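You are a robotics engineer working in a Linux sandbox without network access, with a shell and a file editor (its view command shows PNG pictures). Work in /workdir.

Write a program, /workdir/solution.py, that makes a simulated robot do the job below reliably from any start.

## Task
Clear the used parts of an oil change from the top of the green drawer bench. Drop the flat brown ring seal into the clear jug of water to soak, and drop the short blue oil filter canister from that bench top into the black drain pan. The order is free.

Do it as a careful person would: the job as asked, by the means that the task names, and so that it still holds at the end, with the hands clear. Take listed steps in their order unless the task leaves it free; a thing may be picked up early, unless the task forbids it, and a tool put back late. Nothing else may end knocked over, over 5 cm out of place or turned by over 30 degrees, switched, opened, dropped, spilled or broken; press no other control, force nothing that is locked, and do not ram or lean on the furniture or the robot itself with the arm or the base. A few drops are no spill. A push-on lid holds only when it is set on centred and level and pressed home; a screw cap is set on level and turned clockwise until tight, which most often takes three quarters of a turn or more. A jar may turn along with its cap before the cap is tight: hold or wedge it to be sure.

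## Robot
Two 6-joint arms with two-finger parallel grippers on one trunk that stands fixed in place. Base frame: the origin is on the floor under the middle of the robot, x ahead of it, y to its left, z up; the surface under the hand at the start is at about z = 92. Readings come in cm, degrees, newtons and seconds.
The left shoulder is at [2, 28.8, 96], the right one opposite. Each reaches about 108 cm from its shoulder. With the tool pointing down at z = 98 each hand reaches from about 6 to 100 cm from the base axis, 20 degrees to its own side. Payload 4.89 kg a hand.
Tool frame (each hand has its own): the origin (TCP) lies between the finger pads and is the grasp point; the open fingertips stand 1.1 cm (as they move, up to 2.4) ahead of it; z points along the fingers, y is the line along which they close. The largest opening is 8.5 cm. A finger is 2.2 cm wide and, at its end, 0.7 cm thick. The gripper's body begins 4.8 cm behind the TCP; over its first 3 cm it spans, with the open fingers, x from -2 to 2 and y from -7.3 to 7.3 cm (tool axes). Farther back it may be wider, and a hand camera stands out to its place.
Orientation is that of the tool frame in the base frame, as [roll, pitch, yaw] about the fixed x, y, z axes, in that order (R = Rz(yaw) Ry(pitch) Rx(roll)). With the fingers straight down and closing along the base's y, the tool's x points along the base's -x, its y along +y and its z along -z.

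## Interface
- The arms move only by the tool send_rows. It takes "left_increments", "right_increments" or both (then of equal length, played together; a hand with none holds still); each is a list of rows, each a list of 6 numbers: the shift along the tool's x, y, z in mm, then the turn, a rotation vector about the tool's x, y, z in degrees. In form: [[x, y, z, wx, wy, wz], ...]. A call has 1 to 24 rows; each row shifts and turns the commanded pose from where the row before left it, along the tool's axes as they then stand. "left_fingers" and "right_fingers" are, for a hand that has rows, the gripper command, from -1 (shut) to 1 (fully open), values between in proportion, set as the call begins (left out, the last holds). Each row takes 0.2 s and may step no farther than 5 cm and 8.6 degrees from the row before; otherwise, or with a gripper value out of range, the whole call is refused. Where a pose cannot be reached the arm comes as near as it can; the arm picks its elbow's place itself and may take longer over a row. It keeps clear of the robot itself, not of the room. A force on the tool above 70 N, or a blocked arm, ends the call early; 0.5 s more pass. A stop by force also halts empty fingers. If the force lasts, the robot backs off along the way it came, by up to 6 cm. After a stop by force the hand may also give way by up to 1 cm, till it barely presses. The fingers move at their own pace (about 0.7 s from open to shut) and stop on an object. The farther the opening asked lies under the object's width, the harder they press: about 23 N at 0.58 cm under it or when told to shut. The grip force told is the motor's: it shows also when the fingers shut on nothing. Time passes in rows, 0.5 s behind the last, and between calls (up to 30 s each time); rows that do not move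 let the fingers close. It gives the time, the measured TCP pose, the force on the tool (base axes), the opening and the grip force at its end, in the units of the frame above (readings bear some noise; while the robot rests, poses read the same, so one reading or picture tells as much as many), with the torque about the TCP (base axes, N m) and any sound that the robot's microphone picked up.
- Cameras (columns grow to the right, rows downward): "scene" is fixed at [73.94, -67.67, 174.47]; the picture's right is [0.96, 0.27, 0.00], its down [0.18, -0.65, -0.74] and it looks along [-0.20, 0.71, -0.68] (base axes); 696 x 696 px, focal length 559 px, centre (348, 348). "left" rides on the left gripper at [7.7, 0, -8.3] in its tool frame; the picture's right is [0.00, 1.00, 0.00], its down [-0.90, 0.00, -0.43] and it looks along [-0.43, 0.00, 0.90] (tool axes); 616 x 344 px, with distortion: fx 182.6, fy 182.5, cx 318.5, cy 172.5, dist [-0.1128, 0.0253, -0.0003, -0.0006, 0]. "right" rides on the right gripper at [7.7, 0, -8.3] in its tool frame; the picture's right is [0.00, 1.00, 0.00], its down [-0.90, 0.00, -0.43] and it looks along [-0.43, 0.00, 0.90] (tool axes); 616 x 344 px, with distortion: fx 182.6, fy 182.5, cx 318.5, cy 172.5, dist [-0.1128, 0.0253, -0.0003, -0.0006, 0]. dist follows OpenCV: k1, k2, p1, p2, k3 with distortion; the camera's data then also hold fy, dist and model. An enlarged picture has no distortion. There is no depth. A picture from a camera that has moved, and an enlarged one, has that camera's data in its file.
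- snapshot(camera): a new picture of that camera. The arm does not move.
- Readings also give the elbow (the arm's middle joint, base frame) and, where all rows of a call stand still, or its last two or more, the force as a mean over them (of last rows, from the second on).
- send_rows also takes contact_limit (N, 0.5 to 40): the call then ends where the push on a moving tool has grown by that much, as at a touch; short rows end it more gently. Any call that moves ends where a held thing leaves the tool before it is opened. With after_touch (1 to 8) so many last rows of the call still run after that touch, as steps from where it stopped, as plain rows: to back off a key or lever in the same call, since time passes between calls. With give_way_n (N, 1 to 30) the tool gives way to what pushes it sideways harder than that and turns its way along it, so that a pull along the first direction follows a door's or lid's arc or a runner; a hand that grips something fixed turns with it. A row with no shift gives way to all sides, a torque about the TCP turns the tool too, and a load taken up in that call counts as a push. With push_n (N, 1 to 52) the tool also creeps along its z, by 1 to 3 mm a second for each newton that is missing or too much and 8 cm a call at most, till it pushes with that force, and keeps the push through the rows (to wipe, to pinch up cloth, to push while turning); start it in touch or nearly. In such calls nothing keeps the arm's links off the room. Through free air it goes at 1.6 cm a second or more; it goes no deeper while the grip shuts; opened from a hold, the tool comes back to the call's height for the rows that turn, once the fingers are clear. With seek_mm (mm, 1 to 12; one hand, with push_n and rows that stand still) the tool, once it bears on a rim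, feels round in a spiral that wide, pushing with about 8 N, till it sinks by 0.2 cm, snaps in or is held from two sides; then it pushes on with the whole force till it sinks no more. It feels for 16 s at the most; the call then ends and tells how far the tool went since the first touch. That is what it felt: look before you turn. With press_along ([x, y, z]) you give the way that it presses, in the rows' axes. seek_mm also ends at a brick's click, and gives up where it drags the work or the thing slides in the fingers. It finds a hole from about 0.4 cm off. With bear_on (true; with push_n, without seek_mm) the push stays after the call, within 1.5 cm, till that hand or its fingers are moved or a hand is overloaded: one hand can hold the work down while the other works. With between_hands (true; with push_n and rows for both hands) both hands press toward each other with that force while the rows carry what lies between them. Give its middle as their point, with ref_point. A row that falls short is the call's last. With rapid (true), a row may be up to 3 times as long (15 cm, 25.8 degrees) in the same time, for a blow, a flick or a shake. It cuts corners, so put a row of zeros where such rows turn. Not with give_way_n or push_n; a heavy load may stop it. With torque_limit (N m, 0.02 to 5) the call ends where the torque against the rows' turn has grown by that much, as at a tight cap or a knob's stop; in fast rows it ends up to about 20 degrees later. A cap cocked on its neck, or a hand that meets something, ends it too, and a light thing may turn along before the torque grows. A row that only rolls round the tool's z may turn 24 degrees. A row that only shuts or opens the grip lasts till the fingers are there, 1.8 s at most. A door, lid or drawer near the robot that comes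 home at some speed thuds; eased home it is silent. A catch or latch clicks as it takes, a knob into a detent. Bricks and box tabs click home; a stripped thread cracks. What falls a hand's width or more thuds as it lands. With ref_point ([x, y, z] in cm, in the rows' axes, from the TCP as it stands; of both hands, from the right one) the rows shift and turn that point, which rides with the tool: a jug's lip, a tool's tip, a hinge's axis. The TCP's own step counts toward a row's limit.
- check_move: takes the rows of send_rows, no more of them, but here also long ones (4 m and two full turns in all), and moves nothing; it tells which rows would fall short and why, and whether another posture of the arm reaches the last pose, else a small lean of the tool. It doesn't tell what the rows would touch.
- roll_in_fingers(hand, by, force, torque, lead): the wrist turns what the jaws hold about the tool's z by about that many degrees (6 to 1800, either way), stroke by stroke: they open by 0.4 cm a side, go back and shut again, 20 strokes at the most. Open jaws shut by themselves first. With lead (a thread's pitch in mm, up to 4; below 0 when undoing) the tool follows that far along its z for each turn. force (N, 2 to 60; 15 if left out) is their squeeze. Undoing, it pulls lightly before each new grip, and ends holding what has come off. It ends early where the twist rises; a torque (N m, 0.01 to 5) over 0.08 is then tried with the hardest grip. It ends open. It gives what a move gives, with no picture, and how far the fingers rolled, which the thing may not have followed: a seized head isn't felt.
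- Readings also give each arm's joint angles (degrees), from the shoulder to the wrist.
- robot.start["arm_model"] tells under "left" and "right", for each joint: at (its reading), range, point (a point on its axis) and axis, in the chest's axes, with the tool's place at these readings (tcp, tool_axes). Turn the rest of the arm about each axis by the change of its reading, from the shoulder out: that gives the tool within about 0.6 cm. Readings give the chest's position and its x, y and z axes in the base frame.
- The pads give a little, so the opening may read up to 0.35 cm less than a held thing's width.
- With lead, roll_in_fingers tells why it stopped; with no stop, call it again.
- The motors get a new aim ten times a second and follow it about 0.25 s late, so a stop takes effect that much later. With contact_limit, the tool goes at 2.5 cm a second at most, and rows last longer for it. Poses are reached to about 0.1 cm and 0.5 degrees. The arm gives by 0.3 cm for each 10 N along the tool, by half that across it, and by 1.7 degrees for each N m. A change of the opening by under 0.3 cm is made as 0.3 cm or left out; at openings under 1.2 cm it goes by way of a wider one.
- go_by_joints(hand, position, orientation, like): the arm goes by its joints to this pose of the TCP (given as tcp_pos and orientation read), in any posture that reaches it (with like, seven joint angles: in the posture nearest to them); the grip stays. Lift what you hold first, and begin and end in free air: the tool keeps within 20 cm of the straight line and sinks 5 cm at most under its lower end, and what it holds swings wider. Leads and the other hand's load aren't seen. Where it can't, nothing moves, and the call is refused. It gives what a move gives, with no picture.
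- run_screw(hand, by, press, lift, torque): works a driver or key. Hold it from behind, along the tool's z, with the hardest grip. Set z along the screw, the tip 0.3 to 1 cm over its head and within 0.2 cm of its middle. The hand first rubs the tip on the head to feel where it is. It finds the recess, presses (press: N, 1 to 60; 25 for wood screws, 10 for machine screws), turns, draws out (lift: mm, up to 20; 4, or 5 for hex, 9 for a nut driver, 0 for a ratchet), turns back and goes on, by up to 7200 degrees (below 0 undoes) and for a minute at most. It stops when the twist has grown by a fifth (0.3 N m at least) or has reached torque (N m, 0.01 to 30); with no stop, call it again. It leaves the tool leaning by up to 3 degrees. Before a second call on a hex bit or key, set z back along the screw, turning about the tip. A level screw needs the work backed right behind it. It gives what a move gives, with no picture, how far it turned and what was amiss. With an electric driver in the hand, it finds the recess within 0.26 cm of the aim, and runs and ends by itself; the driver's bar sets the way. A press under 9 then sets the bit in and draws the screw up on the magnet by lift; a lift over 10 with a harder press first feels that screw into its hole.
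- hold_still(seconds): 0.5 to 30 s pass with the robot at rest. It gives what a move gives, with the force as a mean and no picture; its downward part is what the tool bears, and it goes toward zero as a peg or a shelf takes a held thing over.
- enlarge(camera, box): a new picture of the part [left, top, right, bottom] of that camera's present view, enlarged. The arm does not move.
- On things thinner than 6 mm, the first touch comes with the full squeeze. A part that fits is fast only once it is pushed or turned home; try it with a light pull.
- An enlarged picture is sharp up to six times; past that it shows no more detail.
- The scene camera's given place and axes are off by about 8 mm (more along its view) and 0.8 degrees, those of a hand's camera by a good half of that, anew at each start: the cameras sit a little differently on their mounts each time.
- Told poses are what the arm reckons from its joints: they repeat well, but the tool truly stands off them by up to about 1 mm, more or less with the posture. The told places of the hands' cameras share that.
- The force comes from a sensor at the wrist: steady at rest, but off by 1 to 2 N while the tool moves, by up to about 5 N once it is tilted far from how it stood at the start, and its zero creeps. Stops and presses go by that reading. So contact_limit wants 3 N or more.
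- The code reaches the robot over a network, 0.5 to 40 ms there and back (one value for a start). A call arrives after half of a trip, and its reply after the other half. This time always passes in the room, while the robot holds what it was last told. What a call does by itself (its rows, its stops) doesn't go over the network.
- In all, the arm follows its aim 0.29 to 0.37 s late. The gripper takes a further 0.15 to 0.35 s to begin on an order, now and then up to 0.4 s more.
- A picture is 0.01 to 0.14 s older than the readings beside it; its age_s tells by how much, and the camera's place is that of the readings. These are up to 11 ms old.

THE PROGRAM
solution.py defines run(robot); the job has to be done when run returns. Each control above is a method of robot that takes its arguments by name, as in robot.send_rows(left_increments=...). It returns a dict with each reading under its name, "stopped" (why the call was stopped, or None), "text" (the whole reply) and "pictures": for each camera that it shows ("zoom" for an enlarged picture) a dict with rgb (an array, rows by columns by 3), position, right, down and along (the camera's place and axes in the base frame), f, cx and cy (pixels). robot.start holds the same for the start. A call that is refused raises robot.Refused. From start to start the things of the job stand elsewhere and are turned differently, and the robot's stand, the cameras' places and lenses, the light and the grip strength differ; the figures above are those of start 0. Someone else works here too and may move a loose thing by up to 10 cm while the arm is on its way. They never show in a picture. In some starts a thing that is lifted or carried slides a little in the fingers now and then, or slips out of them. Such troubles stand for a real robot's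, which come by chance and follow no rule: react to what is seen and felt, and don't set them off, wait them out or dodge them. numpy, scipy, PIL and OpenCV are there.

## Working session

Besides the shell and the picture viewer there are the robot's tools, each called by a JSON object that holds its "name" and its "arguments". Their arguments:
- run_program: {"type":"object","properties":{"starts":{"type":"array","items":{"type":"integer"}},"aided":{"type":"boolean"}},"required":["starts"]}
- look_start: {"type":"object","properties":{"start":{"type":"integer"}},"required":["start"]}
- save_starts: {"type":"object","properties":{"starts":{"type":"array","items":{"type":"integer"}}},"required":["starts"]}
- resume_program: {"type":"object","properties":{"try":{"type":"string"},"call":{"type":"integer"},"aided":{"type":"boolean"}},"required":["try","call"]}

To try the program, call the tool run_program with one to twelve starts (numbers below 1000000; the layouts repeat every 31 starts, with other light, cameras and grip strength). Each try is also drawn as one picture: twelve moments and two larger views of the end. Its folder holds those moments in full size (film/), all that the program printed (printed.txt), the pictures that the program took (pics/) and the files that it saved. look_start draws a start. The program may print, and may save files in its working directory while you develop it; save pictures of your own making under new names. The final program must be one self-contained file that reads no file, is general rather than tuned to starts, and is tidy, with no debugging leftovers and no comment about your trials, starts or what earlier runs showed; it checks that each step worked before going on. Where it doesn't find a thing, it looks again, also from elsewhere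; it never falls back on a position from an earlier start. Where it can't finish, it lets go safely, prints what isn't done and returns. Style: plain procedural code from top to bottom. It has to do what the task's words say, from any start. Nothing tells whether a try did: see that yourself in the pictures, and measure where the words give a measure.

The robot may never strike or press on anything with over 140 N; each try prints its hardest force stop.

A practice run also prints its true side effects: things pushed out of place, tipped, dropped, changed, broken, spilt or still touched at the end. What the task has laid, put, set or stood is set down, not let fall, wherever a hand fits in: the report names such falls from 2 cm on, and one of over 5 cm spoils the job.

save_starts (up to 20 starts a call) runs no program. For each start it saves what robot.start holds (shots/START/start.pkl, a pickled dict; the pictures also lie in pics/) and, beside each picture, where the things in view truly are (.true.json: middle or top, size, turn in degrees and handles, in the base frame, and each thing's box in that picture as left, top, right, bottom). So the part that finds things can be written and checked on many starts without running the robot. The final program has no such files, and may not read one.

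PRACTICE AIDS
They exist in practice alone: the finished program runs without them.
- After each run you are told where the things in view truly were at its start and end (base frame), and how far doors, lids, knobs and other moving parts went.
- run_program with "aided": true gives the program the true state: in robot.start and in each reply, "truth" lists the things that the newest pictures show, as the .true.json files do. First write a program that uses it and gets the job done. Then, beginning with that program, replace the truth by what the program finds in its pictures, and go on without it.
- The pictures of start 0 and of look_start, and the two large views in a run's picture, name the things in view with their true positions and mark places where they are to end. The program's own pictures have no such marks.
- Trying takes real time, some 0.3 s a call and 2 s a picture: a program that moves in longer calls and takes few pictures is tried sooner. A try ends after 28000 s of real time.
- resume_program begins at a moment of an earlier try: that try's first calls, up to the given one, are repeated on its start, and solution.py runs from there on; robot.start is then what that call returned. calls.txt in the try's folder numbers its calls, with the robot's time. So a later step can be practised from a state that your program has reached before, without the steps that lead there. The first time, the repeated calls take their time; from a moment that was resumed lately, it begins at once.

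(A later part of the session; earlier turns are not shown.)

```bash
cd /workdir; wc -l solution.py; cat solution.py | sed -n 1,340p
```

```text
1009 solution.py
"""Drop the ring seal into the jug of water and the blue oil filter into the drain pan.

The job runs in rounds. Each round looks the bench over, finds the parts, the vessels and what else
stands there, and then moves one thing along a way that keeps the whole arm clear. It ends when a
look shows both parts in their vessels. The dict `job` carries all that is known from step to step.

Lengths are in cm and angles in degrees, all in the base frame. A hand's pose is
[x, y, z, yaw, tilt, roll]: with all angles zero the fingers point down and the hand's camera
is on the robot's side; tilt turns about the line along which the fingers close.
"""
from itertools import product

import cv2
import numpy as np
from scipy import ndimage
from scipy.spatial.transform import Rotation

BENCH_Z = 92.0
HANDS = ("left", "right")
SIDE = {"left": 1, "right": -1}
UP = np.array([0.0, 0.0, 1.0])
OPEN = 8.5

VESSEL = {"filter": "pan", "seal": "jug"}
# A tall can that may bar the way to the filter; it is then stood aside and put back afterwards.
CAN = "green can"
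# For each thing: the openings between which the fingers hold it, and the opening to come at it with.
GRIP_WIDTHS = {"filter": (6.5, 8.1), "seal": (3.0, 4.8), CAN: (5.2, 7.2)}
APPROACH_OPENING = {"filter": OPEN, "seal": 6.6, CAN: OPEN}


class Setback(Exception):
    """A step did not work; the job goes on from a new look at the bench."""


class NoRoom(Setback):
    """Neither hand can get at a thing without touching something else."""


def pose_of(job, hand):
    """The hand's measured pose, with the yaw counted on from where it last stood."""
    reading = job["reading"]
    axes = Rotation.from_euler("xyz", reading[hand + "_orientation"], degrees=True).as_matrix()
    yaw, roll, tilt = Rotation.from_matrix(axes * [-1, 1, -1]).as_euler("ZXY", degrees=True)
    yaw += 360 * round((job["yaw"][hand] - yaw) / 360)
    return np.array([*reading[hand + "_tcp_pos"], yaw, -tilt, roll])


def hand_balls(job, hand):
    """The gripper as it now stands, with what it holds."""
    return np.concatenate([gripper_balls(job["reading"][hand + "_grip_width"]), job["load"][hand]])


# ---------------------------------------------------------------- the arm and what it may touch

UPPER_ARM, FOREARM, WRIST_ASIDE, WRIST_LINK, TOOL_LENGTH = 42.5, 39.2, 13.4, 10.0, 24.2
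# The radius and height of the room that each thing takes up.
BULK = {"seal": (2.1, 0.7), "filter": (3.8, 9.4), "pan": (12.5, 7.6), "jug": (6.5, 14.5), "bottle": (6.8, 22.0),
        "capped can": (3.3, 23.5), "white canister": (4.0, 11.5), CAN: (3.3, 25.5), "piston": (4.1, 6.4)}
JUG_HANDLE_REACH, PAN_INSIDE = 10.3, 9.7


def tool_axes(poses):
    """Rotation matrices of the tool for one pose or many."""
    poses = np.asarray(poses, float)
    angles = np.stack([poses[..., 3], poses[..., 5], -poses[..., 4]], -1)
    return Rotation.from_euler("ZXY", angles, degrees=True).as_matrix() * [-1, 1, -1]


def tip_ahead(opening):
    """How far the fingertips stand ahead of the TCP at this opening."""
    return float(np.interp(opening, [0, 2.1, 4.25, 5.5, 6.85, OPEN], [2.4, 2.4, 2.25, 2.0, 1.7, 1.1]))


def gripper_balls(opening):
    """The gripper as balls [x, y, z, radius] in the tool frame: body, camera, fittings and fingers."""
    half, tip = opening / 2, tip_ahead(opening)
    balls = [[0, 0, z, 4.1] for z in (-11, -14, -17.5, -21)] + [[0, 0, -26.6, 4.7], [0, 0, -8.2, 2.2]]
    balls += [[8.4, 0, -9.4, 2.0], [5.5, 0, -10.5, 1.5]]
    balls += [[-4.4, 0, -9.2, 2.3], [-4.4, 0, -11.8, 2.3], [-4.0, 0, -16.3, 1.3]]
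    for side in (-1, 1):
        for x in (-0.65, 0.65):
            balls += [[x, side * (half + y), tip - z, radius]
                      for y, z, radius in ((0.35, 0.45, 0.5), (0.6, 1.5, 0.7), (0.7, 2.8, 0.8), (2.1, 5.2, 1.1))]
            balls += [[x, side * (3.7 + 0.65 * half), tip - 7.4, 1.1], [x, side * (5.3 + 0.28 * half), tip - 9.6, 1.1]]
        balls += [[0, side * (half + 1.1), tip - 4.1, 1.4], [0, side * (0.6 * half + 0.9), tip - 6.5, 2.0]]
    return np.array(balls)


def arm_balls(base, hand, poses, tool_balls):
    """Balls that cover the arm at each pose, and how far the arm stays from its limits (cm)."""
    side, axes = SIDE[hand], tool_axes(poses)
    # The upper arm and forearm swing in an upright plane through the base; the wrist stands beside it.
    wrist = poses[:, :3] - TOOL_LENGTH * axes[:, :, 2]
    out = wrist - base
    span = np.hypot(out[:, 0], out[:, 1])
    heading = np.arctan2(out[:, 1], out[:, 0]) + side * np.arcsin(np.minimum(WRIST_ASIDE / span, 1))
    ahead = np.stack([np.cos(heading), np.sin(heading), 0 * heading], -1)
    inward = side * np.cross(ahead, UP)
    link = np.cross(axes[:, :, 2], -side * inward)
    link /= np.linalg.norm(link, axis=1, keepdims=True)
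    cuff = wrist - WRIST_LINK * link - WRIST_ASIDE * inward
    along, rise = ((cuff - base) * ahead).sum(1), cuff[:, 2] - base[2]
    stretch = np.hypot(along, rise)
    # Near full stretch the elbow sinks fast, so it is reckoned for a slightly longer reach.
    bend = np.arccos(np.clip(((stretch + 0.5)**2 - UPPER_ARM**2 - FOREARM**2) / (2 * UPPER_ARM * FOREARM), -1, 1))
    lean = np.arctan2(along, rise) - np.arctan2(FOREARM * np.sin(bend), UPPER_ARM + FOREARM * np.cos(bend))
    elbow = base + UPPER_ARM * (np.sin(lean)[:, None] * ahead + np.cos(lean)[:, None] * UP)
    twist = np.degrees(np.arctan2((axes[:, :, 1] * link).sum(1), (axes[:, :, 0] * link).sum(1))) % 360 - 180
    twist += 360 * np.round((poses[:, 3] - np.degrees(heading) - twist) / 360)
    # The limits: the reach, the last joint's range, the other arm and the hand's own forearm.
    other_arm = np.linalg.norm(np.stack([poses[:, :3], wrist, cuff])[..., :2] - base[:2] * [1, -1], axis=2).min(0)
    own_forearm = 60 * (0.84 + (axes[:, :, 2] * inward).sum(1))
    slack = np.minimum.reduce([UPPER_ARM + FOREARM - 0.5 - stretch, stretch - 22, span - WRIST_ASIDE - 8,
                               (171 - np.abs(twist)) / 2, other_arm - 38, own_forearm])
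    links = [(base + (elbow - base) * t + 13.8 * inward, 7.5) for t in (0.6, 0.75, 0.9)]
    links += [(elbow + t * inward, 8.2) for t in (2.5, 8.5, 14.5)]
    links += [(elbow + (cuff - elbow) * t + 0.7 * inward, 6.2) for t in np.linspace(0.12, 0.9, 8)]
    links += [(cuff + t * inward, radius) for t, radius in ((-1.5, 6.8), (2.5, 6.8), (6.5, 5.0), (10, 4.6))]
    links += [(wrist - t * link, 4.6) for t in (0, 4, 8, 12)]
    centres = poses[:, None, :3] + np.einsum("nij,mj->nmi", axes, tool_balls[:, :3])
    centres = np.concatenate([centres, np.stack([centre for centre, _ in links], 1)], 1)
    return centres.astype(np.float32), np.r_[tool_balls[:, 3], [radius for _, radius in links]], slack


def obstacles(job):
    """Upright tubes around all that stands on the bench: (name, place, inner radius, outer radius, height)."""
    for name, fit in [*job["things"].items(), *job["clutter"]]:
        if name != "seal":
            outer, top = (6.0, 7.6) if fit["lie"] is not None else BULK[name]
            yield name, fit["at"].astype(np.float32), PAN_INSIDE if name == "pan" else -99, outer, top


def corner_distance(beside, above):
    """The signed distance to a solid, from how far a point is beside it and above it."""
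    return np.sqrt(np.maximum(beside, 0)**2 + np.maximum(above, 0)**2) + np.minimum(np.maximum(beside, above), 0)


def room_left(job, hand, poses, tool_balls, ignore=()):
    """For each pose: the gap to the nearest thing or the wall, and the slack to the arm's limits."""
    centres, radii, slack = arm_balls(job["base"][hand], hand, np.atleast_2d(poses), tool_balls)
    x, y, height = centres[..., 0], centres[..., 1], centres[..., 2] - np.float32(BENCH_Z)
    normal, offset = job["wall"]
    # A tool board and its tools stand out from the wall, the more the higher up.
    hung = np.interp(height, [6, 8, 28, 31], [0, 1.2, 1.2, 4.0])
    gap = offset - x * normal[0] - y * normal[1] - hung
    gap = np.minimum(gap, height + 3.0)
    gap = (gap - radii).min(1)
    for name, place, inner, outer, top in obstacles(job):
        if name not in ignore:
            distance = np.sqrt((x - place[0])**2 + (y - place[1])**2)
            beside, above = np.maximum(distance - outer, inner - distance), height - top
            gap = np.minimum(gap, (corner_distance(beside, above) - radii).min(1))
            if name == "jug":
                # The clear handle may point any way, so its circle is shunned but not barred.
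                handle = (corner_distance(distance - JUG_HANDLE_REACH, above) - radii).min(1)
                gap = np.minimum(gap, np.maximum(handle, 1.1 + 0.1 * handle))
    return gap, slack


def least_gap(job, hand, poses, tool_balls, ignore=()):
    """The smallest gap at any of these poses; minus infinity if the arm cannot take one of them."""
    gap, slack = room_left(job, hand, poses, tool_balls, ignore)
    return gap.min() if slack.min() > -0.3 else -np.inf


def unease(gap, slack):
    """A cost that grows as a pose comes near to things or to the arm's limits."""
    return (np.maximum(4.0 - gap, 0)**2 + 60 * np.maximum(1.0 - gap, 0)
            + np.maximum(2.0 - slack, 0)**2 + 200 * np.maximum(-slack, 0))


def travel(steps):
    """The length of steps between poses, with turns counted as the way of the hand's rim."""
    return np.sqrt((steps[..., :3]**2).sum(-1) + ((0.2 * steps[..., 3:])**2).sum(-1))


def dense(path, step):
    """Poses along a path, a step or less apart."""
    legs = [np.linspace(a, b, int(travel(b - a) / step) + 1, endpoint=False) for a, b in zip(path, path[1:])]
    return np.concatenate([*legs, path[-1:]])


def plan_path(job, hand, start, goal, tool_balls, carried=()):
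    """A roomy way from start to goal over three waypoints: (poses, smallest gap, cost)."""
    random = np.random.default_rng(0)
    anchors = np.array([start, (start + goal) / 2, goal])
    spread = np.tile([7.0, 7.0, 5.0, 14.0, 0.0 if carried else 8.0, 0.0], (3, 1))
    # The first guesses go over at several heights, or rise and sink just short of the goal.
    tries = []
    for height in (0, 11, 15, 20, 25, 30, 35):
        for back in (0, 0.6, 1.2):
            via = anchors.copy()
            via[:, 2] = np.maximum(via[:, 2], BENCH_Z + height)
            inward = job["base"][hand][:2] - via[:, :2]
            far = np.linalg.norm(inward, axis=1, keepdims=True)
            via[:, :2] += inward / far * (far > 70) * back * (via[:, 2:3] - anchors[:, 2:3])
            tries.append(via)
    for short in (12, 17, 22):
        foot = goal + (start - goal) * min(short / max(apart(start, goal), 1), 1)
        tries.append([start, np.r_[foot[:2], start[2], foot[3:]], np.r_[foot[:2], goal[2], foot[3:]]])
    tries = np.array(tries)
    share = (np.arange(12)[:, None] + 0.5) / 12
    # The best guesses are kept and varied, by less each time.
    for _ in range(6):
        tries[..., 2] = np.maximum(tries[..., 2], min(start[2] + 1.5, goal[2]))
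        paths = np.concatenate([np.tile(start, (len(tries), 1, 1)), tries, np.tile(goal, (len(tries), 1, 1))], 1)
        steps = np.diff(paths, axis=1)
        poses = paths[:, :-1, None] + steps[:, :, None] * share
        cost = unease(*room_left(job, hand, poses.reshape(-1, 6), tool_balls, carried)).reshape(poses.shape[:3])
        lengths = travel(steps)
        # An empty hand keeps high; a part is kept low, so that it cannot fall far.
        level = 0.3 * (poses[..., 2] - start[2]).clip(0) if carried else 0.1 * (BENCH_Z + 20 - poses[..., 2]).clip(0)
        cost = ((1 + level + 2 * cost).mean(2) * lengths).sum(1) + 5 * cost.max((1, 2))
        order = np.argsort(cost)[:6]
        path, least = paths[order[0]], cost[order[0]]
        moved = spread * random.normal(size=(60, 3, 6)) * (random.random((60, 3, 1)) < 0.5)
        tries = np.concatenate([tries[order], np.tile(tries[order], (10, 1, 1)) + moved])
        spread *= 0.75
    return path, least_gap(job, hand, dense(path, 1.0), tool_balls, carried), least


# ---------------------------------------------------------------- seeing

# Round things by their colour and their profile, as (height, radius) pairs.
SHAPES = {
    "seal": ("brown", [(0, 2.05), (0.7, 2.05)]),
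    "filter": ("blue", [(0, 3.78), (0.5, 3.78), (0.6, 3.55), (8.3, 3.55), (9.4, 2.8)]),
    "pan": ("black", [(0, 10.0), (7.6, 12.1)]),
    "jug": ("water", [(0.4, 4.7), (5.7, 5.1)]),
    "bottle": ("red", [(19.6, 1.7), (22, 1.7)]),
    "capped can": ("black", [(19, 3.0), (23.5, 3.0)]),
    "white canister": ("white", [(0, 3.7), (10, 3.7), (11, 3)]),
    CAN: ("green and white", [(0, 3.05), (20, 3.05), (25.5, 2.9)]),
    "piston": ("grey", [(0, 4.0), (6.4, 4.0)]),
}


def project(view, points):
    """Pixel places of points in a picture; far outside it for points behind the camera."""
    local = (np.asarray(points, np.float32) - view["position"].astype(np.float32)) @ np.array(
        [view["right"], view["down"], view["along"]], np.float32).T
    depth = np.maximum(local[..., 2], 0.01)
    x, y = np.clip(local[..., 0] / depth, -9, 9), np.clip(local[..., 1] / depth, -9, 9)
    if "dist" in view:
        k1, k2, p1, p2, k3 = (float(value) for value in view["dist"])
        r2 = x * x + y * y
        gain = 1 + r2 * (k1 + r2 * (k2 + r2 * k3))
        x, y = (x * gain + 2 * p1 * x * y + p2 * (r2 + 2 * x * x),
                y * gain + p1 * (r2 + 2 * y * y) + 2 * p2 * x * y)
    return np.stack([view["cx"] + view["f"] * x, view["cy"] + view.get("fy", view["f"]) * y], -1)


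def sample(view, image, points):
    """What an image of this view holds at a table of points; 0 outside it."""
    pixels = np.clip(project(view, points) - 0.5, -9, 9999).astype(np.float32)
    return cv2.remap(image, pixels, None, cv2.INTER_LINEAR)


def bench_grid(xs, ys):
    """Points of the bench's plane, a row for each x and a column for each y."""
    x, y = np.meshgrid(xs, ys, indexing="ij")
    return np.dstack([x, y, np.full(x.shape, BENCH_Z)])


def ramp(values, zero, one):
    """0 at zero, 1 at one, and in proportion between them."""
    return np.clip((values - zero) / (one - zero), 0, 1)


def add_colours(view):
    """Rate each pixel for each colour, measured against the bench so that the light drops out."""
    rgb = cv2.GaussianBlur(view["rgb"].astype(np.float32), (0, 0), 0.7)
    logs = np.log(rgb + 8)
    tones = np.dstack([logs.mean(2), logs[..., 0] - logs[..., 1], logs[..., 2] - logs[..., 1]])
    unclipped = ramp(rgb.max(2), 252, 246)
    table = sample(view, np.dstack([tones, unclipped]), bench_grid(np.arange(35, 100, 0.5), np.arange(-60, 65, 0.5)))
    table = table.reshape(-1, 4)
    table = table[(table[:, 0] > 4) & (np.abs(table[:, 1] + 0.05) < 0.15) & (np.abs(table[:, 2] + 0.1) < 0.2)]
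    if len(table) < 50:
        table = np.array([[5.3, -0.05, -0.11, 1.0]])
    level = np.percentile(table[:, 0], 65)
    usable = table[(table[:, 0] > level - 0.35) & (table[:, 3] > 0.9)]
    cast = np.median(usable[:, 1:3] if len(usable) else table[:, 1:3], 0)
    light, red, blue = np.moveaxis(tones - np.r_[level, cast].astype(np.float32), 2, 0)
    dull = ramp(np.maximum(np.abs(red), np.abs(blue)), 0.25, 0.15)
    pale, warm = ramp(light, -0.7, -0.45), ramp(blue, -0.4, -0.25)
    view["colours"] = colours = {
        "bench": pale * ramp(np.abs(red), 0.12, 0.08) * ramp(blue, -0.12, -0.07) * ramp(blue, 0.2, 0.15),
        "bare": pale * ramp(np.abs(red), 0.03, 0.02) * ramp(blue, -0.08, -0.05) * ramp(blue, 0.016, 0.008) * unclipped,
        "brick": ramp(red, 0.08, 0.2),
        "brown": ramp(red - blue, 0.08, 0.36) * ramp(red, 0.05, 0.15) * ramp(light, -1.9, -1.5) * warm,
        "wet brown": ramp(red, 0.0, 0.1) * warm,
        "blue": ramp(blue, 0.12, 0.4) * ramp(red, 0, -0.15),
        "red": ramp(red, 0.6, 1.1),
        "green": ramp(red, -0.25, -0.5) * ramp(blue, -0.15, -0.35),
        "black": ramp(light, -0.5, -0.9) * dull * ramp(blue, -0.09, -0.03),
        "white": ramp(red, 0.005, 0.025) * ramp(blue, 0, 0.03) * ramp(light, -0.4, -0.1) * dull,
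        "grey": (ramp(blue, 0, 0.03) * ramp(red, -0.035, -0.02) * ramp(light, 0.1, 0) * ramp(light, -1.2, -0.9)
                 * dull * unclipped),
        "water": pale * ramp(blue - red, 0.03, 0.07) * ramp(red, -0.008, -0.025) * dull,
    }
    colours["green and white"] = np.maximum(colours["green"], colours["white"])


def hide_balls(view, centres, radii):
    """Mark the pixels that the robot covers."""
    turn = np.linspace(0, 2 * np.pi, 12, endpoint=False)[:, None]
    for centre, radius in zip(centres, radii):
        ray = centre - view["position"]
        if ray @ view["along"] > radius + 0.5:
            across = np.cross(ray, view["down"])
            across /= np.linalg.norm(across)
            upward = np.cross(across, ray / np.linalg.norm(ray))
            rim = centre + radius * (np.cos(turn) * across + np.sin(turn) * upward)
            cv2.fillConvexPoly(view["clear"], np.clip(project(view, rim), -3000, 3000).astype(np.int32), 0)


def shoot(job, camera, aim=None):
    """A picture with the robot's present posture; with aim, a second one enlarged about that place."""
    pictures = [job["robot"].snapshot(camera=camera)["pictures"][camera]]
    if aim is not None:
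        height, width = pictures[0]["rgb"].shape[:2]
        pixels_per_cm = pictures[0]["f"] / np.linalg.norm(aim - pictures[0]["position"])
        half = np.array([width / height, 1]) * min(0.3 * height, 15 * pixels_per_cm)
        middle = np.clip(project(pictures[0], aim), half, [width, height] - half)
        box = [int(edge) for edge in (*(middle - half), *(middle + half))]
        pictures.append(job["robot"].enlarge(camera=camera, box=box)["pictures"]["zoom"])
    poses = {hand: pose_of(job, hand) for hand in HANDS}
    arms = {hand: arm_balls(job["base"][hand], hand, poses[hand][None], hand_balls(job, hand)) for hand in HANDS}
    return [dict(picture, camera=camera, pose=poses.get(camera), arms=arms) for picture in pictures]


def make_view(job, shot):
    """A shot with its camera's place corrected, its colours rated and the robot masked out."""
    camera = shot["camera"]
    view = dict(shot, weight=0.4 if camera == "scene" else 1.0, clear=np.ones(shot["rgb"].shape[:2], np.float32))
    if camera in HANDS:
        view["position"] = shot["position"] - tool_axes(shot["pose"]) @ job["camera error"][camera]
    add_colours(view)
```

```bash
cd /workdir; cat solution.py | sed -n 340,700p
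```

```text
    add_colours(view)
    for hand, (centres, radii, _) in shot["arms"].items():
        hide_balls(view, centres[0], radii + (0.2 if camera == hand else 1.0))
    return view


def pad_offset(shot):
    """How far the open finger pads appear from where they are in a hand's shot, in the tool frame."""
    tip, edges, outward = tip_ahead(OPEN), [], []
    for y in (-OPEN / 2, OPEN / 2):
        edges += [[x, y, tip] for x in np.linspace(-0.8, 0.8, 8)]
        edges += [[-1.1, y, tip - z] for z in np.linspace(0.4, 2.4, 8)]
        outward += [[0, -np.sign(y), 0]] * 8 + [[-0.8, -0.6 * np.sign(y), 0]] * 8
    grey = np.sqrt(cv2.GaussianBlur(shot["rgb"].astype(np.float32).mean(2), (0, 0), 0.7) + 20)
    axes, offset = tool_axes(shot["pose"]), np.zeros(3)
    for step in (0.14, 0.03):
        shifts = offset + step * (np.indices((17, 17, 17)).reshape(3, -1).T - 8)
        pads, band = shifts[:, None] + edges, (0.04 + step) * np.array(outward)
        outer, inner = (sample(shot, grey, (pads + side * band) @ axes.T + shot["pose"][:3]) for side in (1, -1))
        offset = shifts[(outer - inner).mean(1).argmax()]
    return offset


def calibrate(job, hand, shots):
    """Correct a hand's camera by the pad offset on which most of its shots agree."""
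    job["pad offsets"][hand] += [pad_offset(shot) for shot in shots]
    offsets = np.array(job["pad offsets"][hand])
    discord = np.minimum(np.linalg.norm(offsets[:, None] - offsets, axis=2), 0.4).sum(1)
    job["camera error"][hand] = offsets[np.argmin(discord + 0.02 * np.linalg.norm(offsets, axis=1))]


def solid(name, lie=None):
    """Points on a thing's surface about its middle on the bench; lie is its heading if on its side."""
    profile = np.array(SHAPES[name][1], float)
    turn = np.linspace(0, 2 * np.pi, 32, endpoint=False)
    points = np.concatenate([np.stack([r * np.cos(turn), r * np.sin(turn), 0 * turn + z], 1) for z, r in profile])
    if lie is not None:
        points[:, 2] -= profile[-1, 0] / 2
        points = Rotation.from_euler("yz", [90, lie], degrees=True).apply(points) + [0, 0, profile[:, 1].max() - 0.1]
    return points


def outline(view, points, count):
    """Evenly spread points of a convex solid's outline in this view, and the outward direction at each."""
    rays = points - view["position"]
    middle = rays.mean(0) / np.linalg.norm(rays.mean(0))
    across = np.cross(middle, view["down"])
    flat = rays @ np.array([across, np.cross(middle, across)]).T / np.maximum(rays @ middle, 0.1)[:, None]
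    hull = cv2.convexHull(flat.astype(np.float32), returnPoints=False).ravel()
    hull = np.r_[hull, hull[0]]
    way = np.r_[0, np.cumsum(np.linalg.norm(np.diff(flat[hull], axis=0), axis=1))]
    stops = (np.arange(count) + 0.5) * way[-1] / count
    rim = np.stack([np.interp(stops, way, points[hull, axis]) for axis in range(3)], 1)
    outward = np.cross(np.roll(rim, -1, 0) - np.roll(rim, 1, 0), rim - view["position"])
    outward *= np.sign((outward * (rim - points.mean(0))).sum(1, keepdims=True))
    return rim, outward / np.maximum(np.linalg.norm(outward, axis=1, keepdims=True), 1e-9)


def match(views, name, points, places, band):
    """Score some nearby places of a thing; also give the largest share of its outline in one view.

    A whole outline counts for much more than parts of one, and bare bench inside it counts against.
    """
    middle = places.mean(0)
    score, doubt, best = np.zeros((3, len(places)))
    for view in views:
        if (middle + points.mean(0) - view["position"]) @ view["along"] < 4:
            continue
        rim, outward = outline(view, points + middle, 40)
        image = np.dstack([view["colours"][SHAPES[name][0]], view["clear"], view["colours"]["bare"]])
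        rims = (places - middle)[:, None] + rim
        inner, outer = (sample(view, image, rims + side * band * outward) for side in (-1, 1))
        share = np.maximum((inner[..., 1] * outer[..., 1] * (inner[..., 0] - outer[..., 0])).mean(1), 0)
        score += view["weight"] * share**3
        doubt += view["weight"]**2 * np.maximum((inner[..., 1] * inner[..., 2]).mean(1) - 0.25, 0)
        best = np.maximum(best, share)
    return score * np.exp(-3 * doubt), best


def settle_on(views, name, place, lie=None):
    """Refine a rough place. The fit's share is that of the view which shows the thing best."""
    points, size = solid(name, lie), SHAPES[name][1][0][1]
    offsets = np.c_[np.indices((13, 13)).reshape(2, -1).T - 6, np.zeros(169)]
    fit = {"at": place, "lie": lie}
    for step, band in ((0.4, min(0.9, size / 4)), (0.1, size / 10)):
        places = fit["at"] + step * offsets
        score, share = match(views, name, points, places, band)
        weights = np.maximum(score - 0.85 * score.max(), 0) + 1e-12
        fit["at"] = weights @ places / weights.sum()
        fit.setdefault("score", score.max())
        fit.setdefault("share", share[score.argmax()])
    return fit


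def score_of(fit):
    return fit["score"]


def apart(first, second):
    """The level distance between two places."""
    return float(np.hypot(*(first[:2] - second[:2])))


def candidates(job, views, name, count, near=None, reach=13, lie=None):
    """The best fits of a thing on the bench, or within reach of a place, best first."""
    step, size = (0.6, 0.5) if SHAPES[name][1][0][1] < 2.5 else (1.2, 1.2)
    low, high = (job["bench"].min(0), job["bench"].max(0)) if near is None else (near[:2] - reach, near[:2] + reach)
    grid = bench_grid(np.arange(low[0], high[0], step), np.arange(low[1], high[1], step))
    scores, tile, points = np.zeros(grid.shape[:2]), int(16 / step), solid(name, lie)
    for i in range(0, grid.shape[0], tile):
        for j in range(0, grid.shape[1], tile):
            part = grid[i:i + tile, j:j + tile]
            score = match(views, name, points, part.reshape(-1, 3), size)[0]
            scores[i:i + tile, j:j + tile] = score.reshape(part.shape[:2])
    peaks = (scores == ndimage.maximum_filter(scores, int(8 / step) | 1)) & (scores > 0.005)
    places = grid[peaks][np.argsort(-scores[peaks])]
    places = [place for place in places if inside_bench(job, place) > 0][:count]
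    return sorted((settle_on(views, name, place, lie) for place in places), key=score_of, reverse=True)


def inside_bench(job, place):
    """How far a place lies inside the bench's edge."""
    return cv2.pointPolygonTest(job["bench"], (float(place[0]), float(place[1])), True)


def find_bench(job, views):
    """The bench top's four corners, and the line along its far edge where the brick wall begins."""
    grid = bench_grid(np.arange(15, 130, 0.5), np.arange(-110, 110, 0.5))
    votes, brick, sight = np.zeros((3, *grid.shape[:2]))
    for view in views:
        seen = view["weight"] * sample(view, view["clear"], grid)
        votes += seen * sample(view, view["colours"]["bench"], grid)
        brick += seen * sample(view, view["colours"]["brick"], grid)
        sight += seen
    pale = cv2.morphologyEx((votes > np.maximum(0.55 * sight, 0.7)).astype(np.uint8), cv2.MORPH_OPEN, np.ones((7, 7)))
    labels, count = ndimage.label(pale)
    if count == 0:
        raise Setback("the bench top is not in sight")
    top = labels == 1 + np.bincount(labels.ravel())[1:].argmax()
    job["bench"] = cv2.boxPoints(cv2.minAreaRect(grid[top][:, :2].astype(np.float32)))
    x, y = np.where(top, grid[..., 0], np.inf).min(0)[top.any(0)], grid[0, top.any(0), 1]
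    half = len(y) // 2
    normal = np.array([1, -np.median((x[-half:] - x[:half]) / (y[-half:] - y[:half]))])
    normal /= np.linalg.norm(normal)
    depth = np.round(2 * grid[:, top.any(0), :2] @ normal).clip(0).astype(int)
    profile = np.bincount(depth.ravel(), (brick / np.maximum(sight, 0.5))[:, top.any(0)].ravel(), 400)
    first = int(2 * ((job["bench"] @ normal).max() - 7))
    job["wall"] = normal, (first + np.argmax(profile[first + 3:first + 23] - profile[first:first + 20]) + 0.5) / 2


# ---------------------------------------------------------------- moving

STILL = [0.0] * 6


def send(job, hand, rows, opening=None, **options):
    """Send one call of rows to a hand; gives the reason if the call was stopped."""
    options[hand + "_increments"] = rows
    if opening is not None:
        options[hand + "_fingers"] = 2 * opening / OPEN - 1
    try:
        job["reading"] = job["robot"].send_rows(**options)
    except job["robot"].Refused as refusal:
        return f"refused: {refusal}"
    return job["reading"]["stopped"]


def set_fingers(job, hand, opening):
    """Open or shut the fingers, wait for them and give the width they reached."""
    send(job, hand, [STILL] * 7, opening)
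    return job["reading"][hand + "_grip_width"]


def rows_through(poses):
    """The rows that lead from each pose to the next."""
    axes = tool_axes(poses)
    shifts = 10 * np.einsum("nji,nj->ni", axes[:-1], np.diff(poses[:, :3], axis=0))
    turns = Rotation.from_matrix(axes[:-1].transpose(0, 2, 1) @ axes[1:]).as_rotvec(degrees=True)
    return np.c_[shifts, turns].tolist()


def move(job, hand, waypoints, pace=None, **options):
    """Follow waypoints at pace (cm a row), or by default the slower the less room there is.

    Gives the reason if the move was stopped.
    """
    poses = dense(np.array([pose_of(job, hand), *waypoints]), 0.5)
    if pace is None:
        gap, slack = room_left(job, hand, poses[1:], hand_balls(job, hand), [job["held"][hand]])
        pace = np.interp(np.minimum(gap, slack + 1), [1.5, 7], [0.8, 2.5 if job["held"][hand] else 3.5])
    steps = np.diff(poses, axis=0)
    spans = np.maximum(np.linalg.norm(steps[:, :3], axis=1), np.abs(steps[:, 3:]).sum(1) / 2.2) / pace
    clock = np.r_[0, np.cumsum(spans + 1e-9)]
    ends = np.linspace(0, clock[-1], int(clock[-1] / 19) + 2)
    for begin, end in zip(ends, ends[1:]):
        eased = np.cumsum([0, 1 / 3, 2 / 3, *[1] * int(end - begin - 1), 2 / 3, 1 / 3])
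        times = begin + (end - begin) * eased / eased[-1]
        leg = np.stack([np.interp(times, clock, column) for column in poses.T], 1)
        leg[0] = pose_of(job, hand)
        job["yaw"][hand] = leg[:, 3].mean()
        stopped = send(job, hand, rows_through(leg) + [STILL] * (2 if end == ends[-1] else 0), **options)
        if stopped:
            return stopped
    return None


def go(job, hand, waypoints, pace=None):
    """A move through free air that has to arrive, with whatever the hand holds still in it."""
    stopped = move(job, hand, waypoints, pace)
    check_hold(job, hand, stopped)
    if stopped:
        raise Setback(stopped)
    if travel(pose_of(job, hand) - waypoints[-1]) > 1.5:
        raise Setback(f"the {hand} hand fell short of its aim")


def check_hold(job, hand, stopped):
    """Fingers that have shut all the way have lost their part; after a stop they first get time to shut."""
    name = job["held"][hand]
    if name and (set_fingers(job, hand, 0) if stopped else job["reading"][hand + "_grip_width"]) < 0.25:
        forget_load(job, hand)
        rise(job, hand)
        raise Setback(f"the {name} slipped out of the fingers")


def forget_load(job, hand):
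    """Note that what the hand held is now somewhere under it."""
    name = job["held"][hand]
    job["things"][name]["at"] = np.r_[pose_of(job, hand)[:2], BENCH_Z]
    job["held"][hand], job["load"][hand] = None, np.zeros((0, 4))


def raised(pose, height):
    return pose + np.r_[0, 0, height, 0, 0, 0]


def rise(job, hand):
    """Lift a hand straight off what may be under it, as far as there is room."""
    poses = np.array([raised(pose_of(job, hand), height) for height in range(5)])
    gap, slack = room_left(job, hand, poses, hand_balls(job, hand), list(VESSEL))
    free = np.cumprod((gap >= min(gap[0], 1.0)) & (slack >= min(slack[0], 0.0))).sum()
    move(job, hand, [poses[free - 1]], 0.8)


def park(job, hand):
    """Bring an empty hand up and aside, and open it."""
    home = np.array([30.0, 60 * SIDE[hand], BENCH_Z + 40, 0, 0, 0])
    for _ in range(3):
        if travel(pose_of(job, hand) - home) < 1:
            break
        if pose_of(job, hand)[2] > BENCH_Z + 34 and pose_of(job, hand)[0] < 75:
            move(job, hand, [home], 3.5)
        else:
            move(job, hand, plan_path(job, hand, pose_of(job, hand), home, hand_balls(job, hand))[0][1:])
    if job["reading"][hand + "_grip_width"] < OPEN - 0.2:
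        set_fingers(job, hand, OPEN)


# ---------------------------------------------------------------- finding the things

# The least score at which a fit counts as the thing, in the order in which things are sought.
LEAST_SCORE = {"bottle": 0.3, "capped can": 0.25, "filter": 0.45, "pan": 0.3, "seal": 0.5,
               "white canister": 0.4, "piston": 0.2, CAN: 0.08}
# From where the left hand looks the bench over; the right hand mirrors it.
LOOKOUTS = np.array([[x, y, BENCH_Z + 40, 0, tilt, 0] for x, y, tilt in ((46, 38, 0), (66, 16, 22), (66, 44, 22))])


def best_lie(views, place, lies):
    """The best fit of the filter on its side, among these headings."""
    return max((settle_on(views, "filter", place, lie) for lie in lies), key=score_of)


def any_lie(views, fit):
    """The filter as it stands or as it lies on its side, whichever fits better."""
    lying = best_lie(views, fit["at"], range(0, 180, 20))
    return max(fit, best_lie(views, lying["at"], lying["lie"] + np.arange(-12, 13, 4)), key=score_of)


def survey(job, number):
    """Look the bench over with all three cameras, each time from other places, and find all on it."""
    shots = []
    for hand in HANDS:
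        for lookout in LOOKOUTS + [-4 * (number % 2), (0, 6, -5)[number % 3], 0, 0, 0, 0]:
            go(job, hand, [lookout * [1, SIDE[hand], 1, 1, 1, 1]], 3.5)
            shots += shoot(job, hand)
        calibrate(job, hand, shots[-len(LOOKOUTS):])
        park(job, hand)
    views = [make_view(job, shot) for shot in shots + shoot(job, "scene")]
    job["things"], job["clutter"] = {}, []
    find_bench(job, views)
    find_jug(job, views)
    sort_out(job, views)


def sort_out(job, views):
    """Find each opaque thing on the bench, no two at one place."""
    taken = [fit["at"] for fit in job["things"].values()]
    for name, least in LEAST_SCORE.items():
        count, solid_body = 4 if name == "piston" else 1, name not in ("pan", "seal")
        fits = candidates(job, views, name, count + 4)
        if name == "filter":
            fits = sorted((any_lie(views, fit) for fit in fits[:3]), key=score_of, reverse=True)
        for fit in fits:
            if count and fit["score"] > least and not (solid_body and near_any(fit["at"], taken)):
                count -= 1
                taken += [fit["at"]] * solid_body
                if name in ("filter", "seal", "pan", CAN):
                    job["things"][name] = fit
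                else:
                    job["clutter"].append((name, fit))


def near_any(place, others):
    return any(apart(place, other) < 6 for other in others)


def find_jug(job, views):
    """The clear jug shows well only from above: look down into each likely place, and for the seal in it."""
    for guess in [fit["at"] for fit in candidates(job, views, "jug", 6)][:3]:
        hand = "left" if guess[1] > -10 else "right"
        move(job, hand, [np.array([min(guess[0] + 2, 72), guess[1], BENCH_Z + 36, 0, 0, 0])], 3.5)
        close = [make_view(job, shot) for shot in shoot(job, hand, guess + 3 * UP)]
        park(job, hand)
        fits = candidates(job, close, "jug", 2, guess)
        if fits and fits[0]["share"] > 0.6:
            job["things"]["jug"] = fits[0]
            disc = bench_grid(np.arange(-5, 5, 0.1), np.arange(-5, 5, 0.1))
            brown = sample(close[-1], close[-1]["colours"]["wet brown"], disc + [*fits[0]["at"][:2], 3])
            if 0.01 * brown[np.hypot(disc[..., 0], disc[..., 1]) < 5].sum() > 0.9:
                job["things"]["seal"] = dict(fits[0])
            return


def look_again(job, hand, name):
    """A new fit of a thing from close by, or None if it does not show."""
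    old, clutter = job["things"][name], [other["at"] for _, other in job["clutter"]]
    views = [make_view(job, shot) for shot in shoot(job, hand, old["at"] + 3 * UP) + shoot(job, "scene")]
    for fit in candidates(job, views, name, 3, old["at"], lie=old["lie"]):
        if fit["share"] > 0.4 and (name == "seal" or not near_any(fit["at"], clutter)):
            return fit
    return None


def still_there(job, hand, name, within):
    """Look at a thing again, note where it is now, and tell whether that is near its former place."""
    fit, old = look_again(job, hand, name), job["things"][name]
    if name == "pan" and (fit is None or fit["score"] < 0.2):
        return True  # The laden hand may hide most of the pan; its rim would be felt on the way down.
    if fit is None:
        raise Setback(f"the {name} is no longer where it was")
    job["things"][name] = fit
    return apart(fit["at"], old["at"]) < within


def delivered(job, name):
    """Whether the last survey showed a part inside its vessel, or the can at its own place."""
    places = {other: fit["at"] for other, fit in job["things"].items()}
    if name == CAN:
        return job["can home"] is None or (CAN in places and apart(places[CAN], job["can home"]) < 3)
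    vessel = VESSEL[name]
    return name in places and vessel in places and apart(places[name], places[vessel]) < BULK[vessel][0] - 2
```

```bash
cd /workdir; cat solution.py | sed -n 700,1010p
```

```text
    return name in places and vessel in places and apart(places[name], places[vessel]) < BULK[vessel][0] - 2


# ---------------------------------------------------------------- choosing how to take and leave a part

YAWS = np.arange(-260, 261, 10)
# The least gap that a planned move may leave, and the cost from which a pose counts as unfit.
LEAST_GAP, UNFIT = 0.3, 150
# Heights over the bench: of the pan's floor, and from which a thing is lowered onto the bench.
PAN_FLOOR, SET_DOWN = 0.5, 6.5
# Heights of the hand over the bench as it brings the seal: above the jug, and just inside its rim.
OVER_JUG, IN_JUG = 21, 13.8


def grip_table(name, fit):
    """The grips [height, yaw, tilt, roll, slant of the way in] that suit a part, and how far each figure may stray."""
    if name == "seal":
        choices, spread = ([0.1], YAWS, range(-40, 41, 10), [0]), [0, 5, 0, 0, 0]
    elif fit["lie"] is None:
        heights = BULK[name][1] - np.array([3.2, 2.4, 1.8])
        choices, spread = (heights, YAWS, range(-70, 71, 5), [0]), [0.5, 7, 6, 0, 25]
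    else:
        choices = [4.2], fit["lie"] + np.arange(-360, 360, 180), range(-30, 31, 10), range(-30, 31, 15)
        spread = [0, 0, 6, 8, 10]
    return np.array([[*grip, grip[2]] for grip in product(*choices)], float), np.array(spread)


def rate_grips(job, hand, name, grips, backs):
    """For each grip: the poses at these distances back along its way in, and a cost.

    The cost favours room, and after that plain, deep grips from above, unlike any that met something.
    """
    count, balls = len(grips), gripper_balls(APPROACH_OPENING[name])
    poses = np.c_[job["things"][name]["at"] + grips[:, :1] * UP, grips[:, 1:4]]
    if name == "seal":
        tips = np.c_[0.5 * np.sign(grips[:, 2]), np.zeros(count), np.full(count, tip_ahead(4.0))]
        poses[:, :3] -= np.einsum("nij,nj->ni", tool_axes(poses), tips)
    way_in = tool_axes(np.c_[poses[:, :4], grips[:, 4], poses[:, 5]])[:, :, 2]
    lines = poses[:, None] - np.array(backs)[:, None] * np.c_[way_in, np.zeros((count, 3))][:, None]
    cost = unease(*room_left(job, hand, lines.reshape(-1, 6), balls, [name])).reshape(count, -1)
    cost = cost.max(1) + cost.mean(1)
    if backs[-1] > 0:
        cost += 0.3 * unease(*room_left(job, hand, lines[:, -1], balls))
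    if name == CAN:
        # The can is not turned on its way, so the same grip has to suit its goal too.
        at_goal = np.c_[np.tile(job["can goal"][:2], (count, 1)), poses[:, 2:]]
        cost += sum(unease(*room_left(job, hand, raised(at_goal, height), balls, [name])) for height in (0, SET_DOWN))
    cost += sum(5.0 * (travel(poses - pose) < 6) for pose in job["bumped"])
    cost += (0.3 if name == "seal" else 0.04) * np.abs(grips[:, 2:4]).sum(1) + 0.005 * np.abs(grips[:, 1])
    return lines, cost + 0.6 * grips[:, 0] + 0.02 * np.abs(grips[:, 4] - grips[:, 2])


def good_grips(job, hand, name):
    """A few unlike grips for this hand, each improved by trial: (cost, poses from the grip back to the standoff)."""
    table, spread = grip_table(name, job["things"][name])
    cost, random = rate_grips(job, hand, name, table, [0])[1], np.random.default_rng(0)
    for _ in range(6):
        if cost.min() > 3 * UNFIT:
            return
        grip = table[cost.argmin()]
        cost[(np.abs(table[:, 1:4] - grip[1:4]) < [25, 17, 17]).all(1)] = np.inf
        for scale in (1.3, 1, 0.6, 0.3):
            grips = np.r_[[grip], grip + scale * spread * random.normal(size=(70, 5))].clip(table.min(0), table.max(0))
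            grips[:, 4] = grips[:, 4].clip(grips[:, 2] - 45, grips[:, 2] + 45)
            lines, costs = rate_grips(job, hand, name, grips, np.linspace(0, 8.5, 5))
            grip = grips[costs.argmin()]
        yield costs.min(), lines[costs.argmin()]


def choose_lift(job, hand, name, grasp, balls):
    """The pose to which a part is first lifted, leaning away from what stands close."""
    poses = np.array([grasp + [x, y, 2, 0, 0, 0] for x, y in product((0, -1.2, 1.2), repeat=2)])
    return poses[np.argmin(unease(*room_left(job, hand, poses, balls, [name])) + 2 * travel(poses - grasp))]


def load_balls(job, name, grasp):
    """The part as balls in the frame of the tool that takes it at this pose."""
    fit = job["things"][name]
    points = (solid(name, fit["lie"])[::4] + fit["at"] - grasp[:3]) @ tool_axes(grasp)
    return np.c_[points, np.full(len(points), 0.3)]


def free_spots(job, name, width):
    """Places up to width from the robot's middle line where a thing can stand, clear of the edges and all else."""
    others = [(fit["at"], BULK[other][0]) for other, fit in [*job["things"].items(), *job["clutter"]] if other != name]
    spots = np.array(list(product(range(42, 75, 4), range(-width, width + 1, 6))))
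    spots = [spot for spot in spots
             if inside_bench(job, spot) > 10 and all(apart(spot, place) > radius + 9 for place, radius in others)]
    if not spots:
        raise Setback(f"there is no free spot for the {name}")
    return spots


def choose_release(job, hand, name, grasp, load, aside=False):
    """Where to let a thing go, at its goal or aside on the bench: (cost, pose above the place, pose at it)."""
    yaws, angles, entered = grasp[3:4] if name == CAN else YAWS[::2], grasp[4:], []
    if aside or name == CAN:
        spots = free_spots(job, name, 24) if aside else [job["can goal"][:2]]
        places, top = [(*spot, grasp[2], 0.1 * apart(spot, grasp)) for spot in spots], grasp[2] + SET_DOWN
    elif name == "seal":
        places, top = [(*job["things"]["jug"]["at"][:2], BENCH_Z + IN_JUG, 0)], BENCH_Z + OVER_JUG
        angles, entered = (0, 0), ["jug"]
    else:
        offsets = [(0, 0)] + [(3.5 * np.cos(turn), 3.5 * np.sin(turn)) for turn in np.arange(8) * np.pi / 4]
        places = [(*(job["things"]["pan"]["at"][:2] + offset), grasp[2] + PAN_FLOOR + fall,
                   4 * fall + 0.3 * np.hypot(*offset)) for offset in offsets for fall in (0, 2.5)]
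        top = grasp[2] + BULK["pan"][1] + 4
    table = np.array([[*place, yaw, *angles, cost] for *place, cost in places for yaw in yaws])
    poses, above = table[:, :6], np.c_[table[:, :2], np.full(len(table), top), table[:, 3:6]]
    balls = np.concatenate([gripper_balls(APPROACH_OPENING[name]), load])
    cost = (table[:, 6] + 0.02 * np.abs(poses[:, 3] - grasp[3])
            + unease(*room_left(job, hand, above, balls, [name]))
            + unease(*room_left(job, hand, poses, balls, [name, *entered])))
    return cost.min(), above[cost.argmin()], poses[cost.argmin()]


def cost_of(choice):
    return choice[0]


def choose_grasp(job, name):
    """The hand and grip with the most room for coming, taking and carrying: (hand, way to the standoff, grip)."""
    balls, choices, plans = gripper_balls(APPROACH_OPENING[name]), [], []
    for hand in HANDS:
        for coming, line in good_grips(job, hand, name):
            load = load_balls(job, name, line[0])
            leaving, above, _ = choose_release(job, hand, name, line[0], load)
            if leaving > UNFIT:
                leaving, above, _ = choose_release(job, hand, name, line[0], load, aside=True)
                leaving += UNFIT
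            choices.append((coming + leaving, hand, line, np.r_[balls, load], above))
    for cost, hand, line, laden, above in sorted(choices, key=cost_of):
        path, gap, effort = plan_path(job, hand, pose_of(job, hand), line[-1], balls)
        lifted = choose_lift(job, hand, name, line[0], laden)
        _, carry_gap, carry_effort = plan_path(job, hand, lifted, above, laden, [name])
        if min(gap, carry_gap, least_gap(job, hand, line, balls, [name])) > LEAST_GAP:
            plans.append((cost + 0.03 * (effort + carry_effort), hand, path, line[0]))
            if len(plans) == 4:
                break
    if not plans:
        raise NoRoom(f"there is no room for a hand at the {name}")
    return min(plans, key=cost_of)[1:]


def spot_for_can(job):
    """A near, free spot at which the can is out of the way of the arm that then takes the filter to the pan."""
    things = {name: fit for name, fit in job["things"].items() if name != CAN}
    hand, path, grasp = choose_grasp(dict(job, things=things), "filter")
    poses = dense(np.array([*path, grasp, np.r_[things["pan"]["at"][:2], raised(grasp, 12)[2:]]]), 3)
    centres, radii, _ = arm_balls(job["base"][hand], hand, poses, gripper_balls(OPEN))
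    spots, (outer, top) = np.array(free_spots(job, CAN, 54)), BULK[CAN]
    beside = np.linalg.norm(centres[..., :2] - spots[:, None, None], axis=3) - outer
    gaps = (corner_distance(beside, centres[..., 2] - BENCH_Z - top) - radii).min((1, 2))
    return spots[np.argmin(np.linalg.norm(spots - job["things"][CAN]["at"][:2], axis=1) + 10 * (5 - gaps).clip(0))]


# ---------------------------------------------------------------- the job

MOST_TRIES = 15


def come_near(job, name):
    """Bring an open hand before a part and aim it by a close look: (hand, standoff, grip)."""
    for _ in range(4):
        hand, path, grasp = choose_grasp(job, name)
        park(job, HANDS[1 - HANDS.index(hand)])
        planned = job["things"][name]["at"]
        set_fingers(job, hand, APPROACH_OPENING[name])
        try:
            go(job, hand, path[1:])
        except Setback:
            job["bumped"].append(grasp)
            raise
        if still_there(job, hand, name, 1.5):
            line = np.linspace(path[-1], grasp, 6) + np.r_[job["things"][name]["at"] - planned, 0, 0, 0]
            if least_gap(job, hand, line, hand_balls(job, hand), [name]) > LEAST_GAP:
                return hand, line[0], line[-1]
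    raise Setback(f"no hand could be aimed at the {name}")


def take(job, name):
    """Pick a part up; gives the hand that holds it."""
    hand, standoff, grasp = come_near(job, name)
    try:
        if move(job, hand, [standoff, raised(grasp, 0.5 * (name == "seal"))], 0.5, contact_limit=5):
            job["bumped"].append(grasp)
            raise Setback(f"the hand met something on its way onto the {name}")
        if name in VESSEL and not still_there(job, hand, name, 1.0):
            raise Setback(f"the {name} is not between the fingers")
        if name == "seal":
            # The flat seal is taken low: feel for the bench, then rise by what the tips sink as they shut.
            if not move(job, hand, [raised(grasp, -1.5)], 0.12, contact_limit=4):
                raise Setback("the fingers did not feel the bench")
            closing_drop = tip_ahead(3.8) - tip_ahead(APPROACH_OPENING[name])
            move(job, hand, [raised(pose_of(job, hand), closing_drop + 0.1)], 0.3)
        grasp = pose_of(job, hand)
        if not GRIP_WIDTHS[name][0] < set_fingers(job, hand, 0) < GRIP_WIDTHS[name][1]:
            raise Setback(f"the fingers missed the {name}")
    except Setback:
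        set_fingers(job, hand, APPROACH_OPENING[name])
        move(job, hand, [standoff], 0.8)
        raise
    job["held"][hand], job["load"][hand], job["grasp"] = name, load_balls(job, name, grasp), grasp
    go(job, hand, [choose_lift(job, hand, name, grasp, hand_balls(job, hand))], 0.5)
    return hand


def leave(job, hand, aside=False):
    """Carry what a hand holds to its goal, or aside to a free spot, lower it and let it go."""
    name = job["held"][hand]
    into_jug = name == "seal" and not aside
    for _ in range(4):
        cost, above, place = choose_release(job, hand, name, job["grasp"], job["load"][hand], aside)
        path, gap, _ = plan_path(job, hand, pose_of(job, hand), above, hand_balls(job, hand), [name])
        if cost > UNFIT or gap < 0:
            raise Setback(f"the {hand} hand has no free way with the {name}")
        go(job, hand, path[1:])
        if name in VESSEL and not aside and not still_there(job, hand, VESSEL[name], 3.0):
            continue
        if into_jug:
            above[:2] = place[:2] = job["things"]["jug"]["at"][:2]
        check_hold(job, hand, move(job, hand, [above, raised(place, -0.6)], 0.45, contact_limit=4))
        low_enough = pose_of(job, hand)[2] < place[2] + (1 if into_jug else 5)
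        if low_enough and (not into_jug or still_there(job, hand, "jug", 1.5)):
            set_fingers(job, hand, 5.5 if name == "seal" else OPEN)
            forget_load(job, hand)
            go(job, hand, [above], 1.0)
            return
        go(job, hand, [above], 1.0)
    raise Setback(f"the {name} could not be lowered into place")


def clear_hands(job):
    """Set down what a hand still holds, and park both hands."""
    for hand in HANDS:
        if job["held"][hand]:
            try:
                leave(job, hand, aside=True)
            except Setback as setback:
                print("Setback:", setback)
        if job["held"][hand]:
            here = pose_of(job, hand)
            move(job, hand, [raised(here, job["grasp"][2] - here[2])], 0.45, contact_limit=4)
            set_fingers(job, hand, APPROACH_OPENING[job["held"][hand]])
            forget_load(job, hand)
        park(job, hand)


def deliver(job, name, may_shift_can):
    """Bring a thing to where it belongs. If there is no room at the filter, the can may be stood aside instead."""
    job["can goal"] = job["can home"]
    try:
        hand = take(job, name)
    except NoRoom:
        if not (name == "filter" and may_shift_can and CAN in job["things"]):
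            raise
        job["can goal"] = spot_for_can(job)
        if job["can home"] is None:
            job["can home"] = job["things"][CAN]["at"]
        hand = take(job, CAN)
    leave(job, hand)


def new_job(robot):
    """All that the program knows of the robot and the bench, as it stands at the start."""
    start = robot.start
    job = {
        "robot": robot,
        "reading": start,
        "base": {hand: np.add(start["chest position"], start["arm_model"][hand]["point"][0]) for hand in HANDS},
        "yaw": dict.fromkeys(HANDS, 0.0),
        "held": dict.fromkeys(HANDS),
        "load": dict.fromkeys(HANDS, np.zeros((0, 4))),
        "camera error": {},
        "wall": (np.array([1.0, 0.0]), 200.0),
        "things": {},
        "clutter": [],
        "bumped": [],
        "can home": None,
    }
    job["pad offsets"] = {hand: [pad_offset(dict(start["pictures"][hand], pose=pose_of(job, hand)))] for hand in HANDS}
    return job


def run(robot):
    """Look, move one thing and look again, until both parts are seen in their vessels."""
    job = new_job(robot)
    tries, waiting = dict.fromkeys([*VESSEL, CAN], 0), list(VESSEL)
    for number in range(50):
        try:
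            clear_hands(job)
            survey(job, number)
            waiting = [name for name in tries if not delivered(job, name)]
            due = [name for name in waiting if tries[name] < MOST_TRIES]
            if not due:
                break
            name = min((name for name in due if name != CAN), key=tries.get, default=CAN)
            missing = [needed for needed in (name, "pan", "jug") if needed not in job["things"]]
            tries[name] += 4 if missing else 1
            if missing:
                raise Setback(f"the {missing[0]} is not in sight")
            deliver(job, name, tries[name] > 1)
        except (Setback, robot.Refused) as setback:
            print("Setback:", setback)
    clear_hands(job)
    for name, vessel in VESSEL.items():
        print(f"Not done: the {name} is not seen in the {vessel}." if name in waiting
              else f"Done: the {name} is in the {vessel}.")
    if CAN in waiting:
        print(f"Not done: the {CAN} is not seen back at its place.")
```

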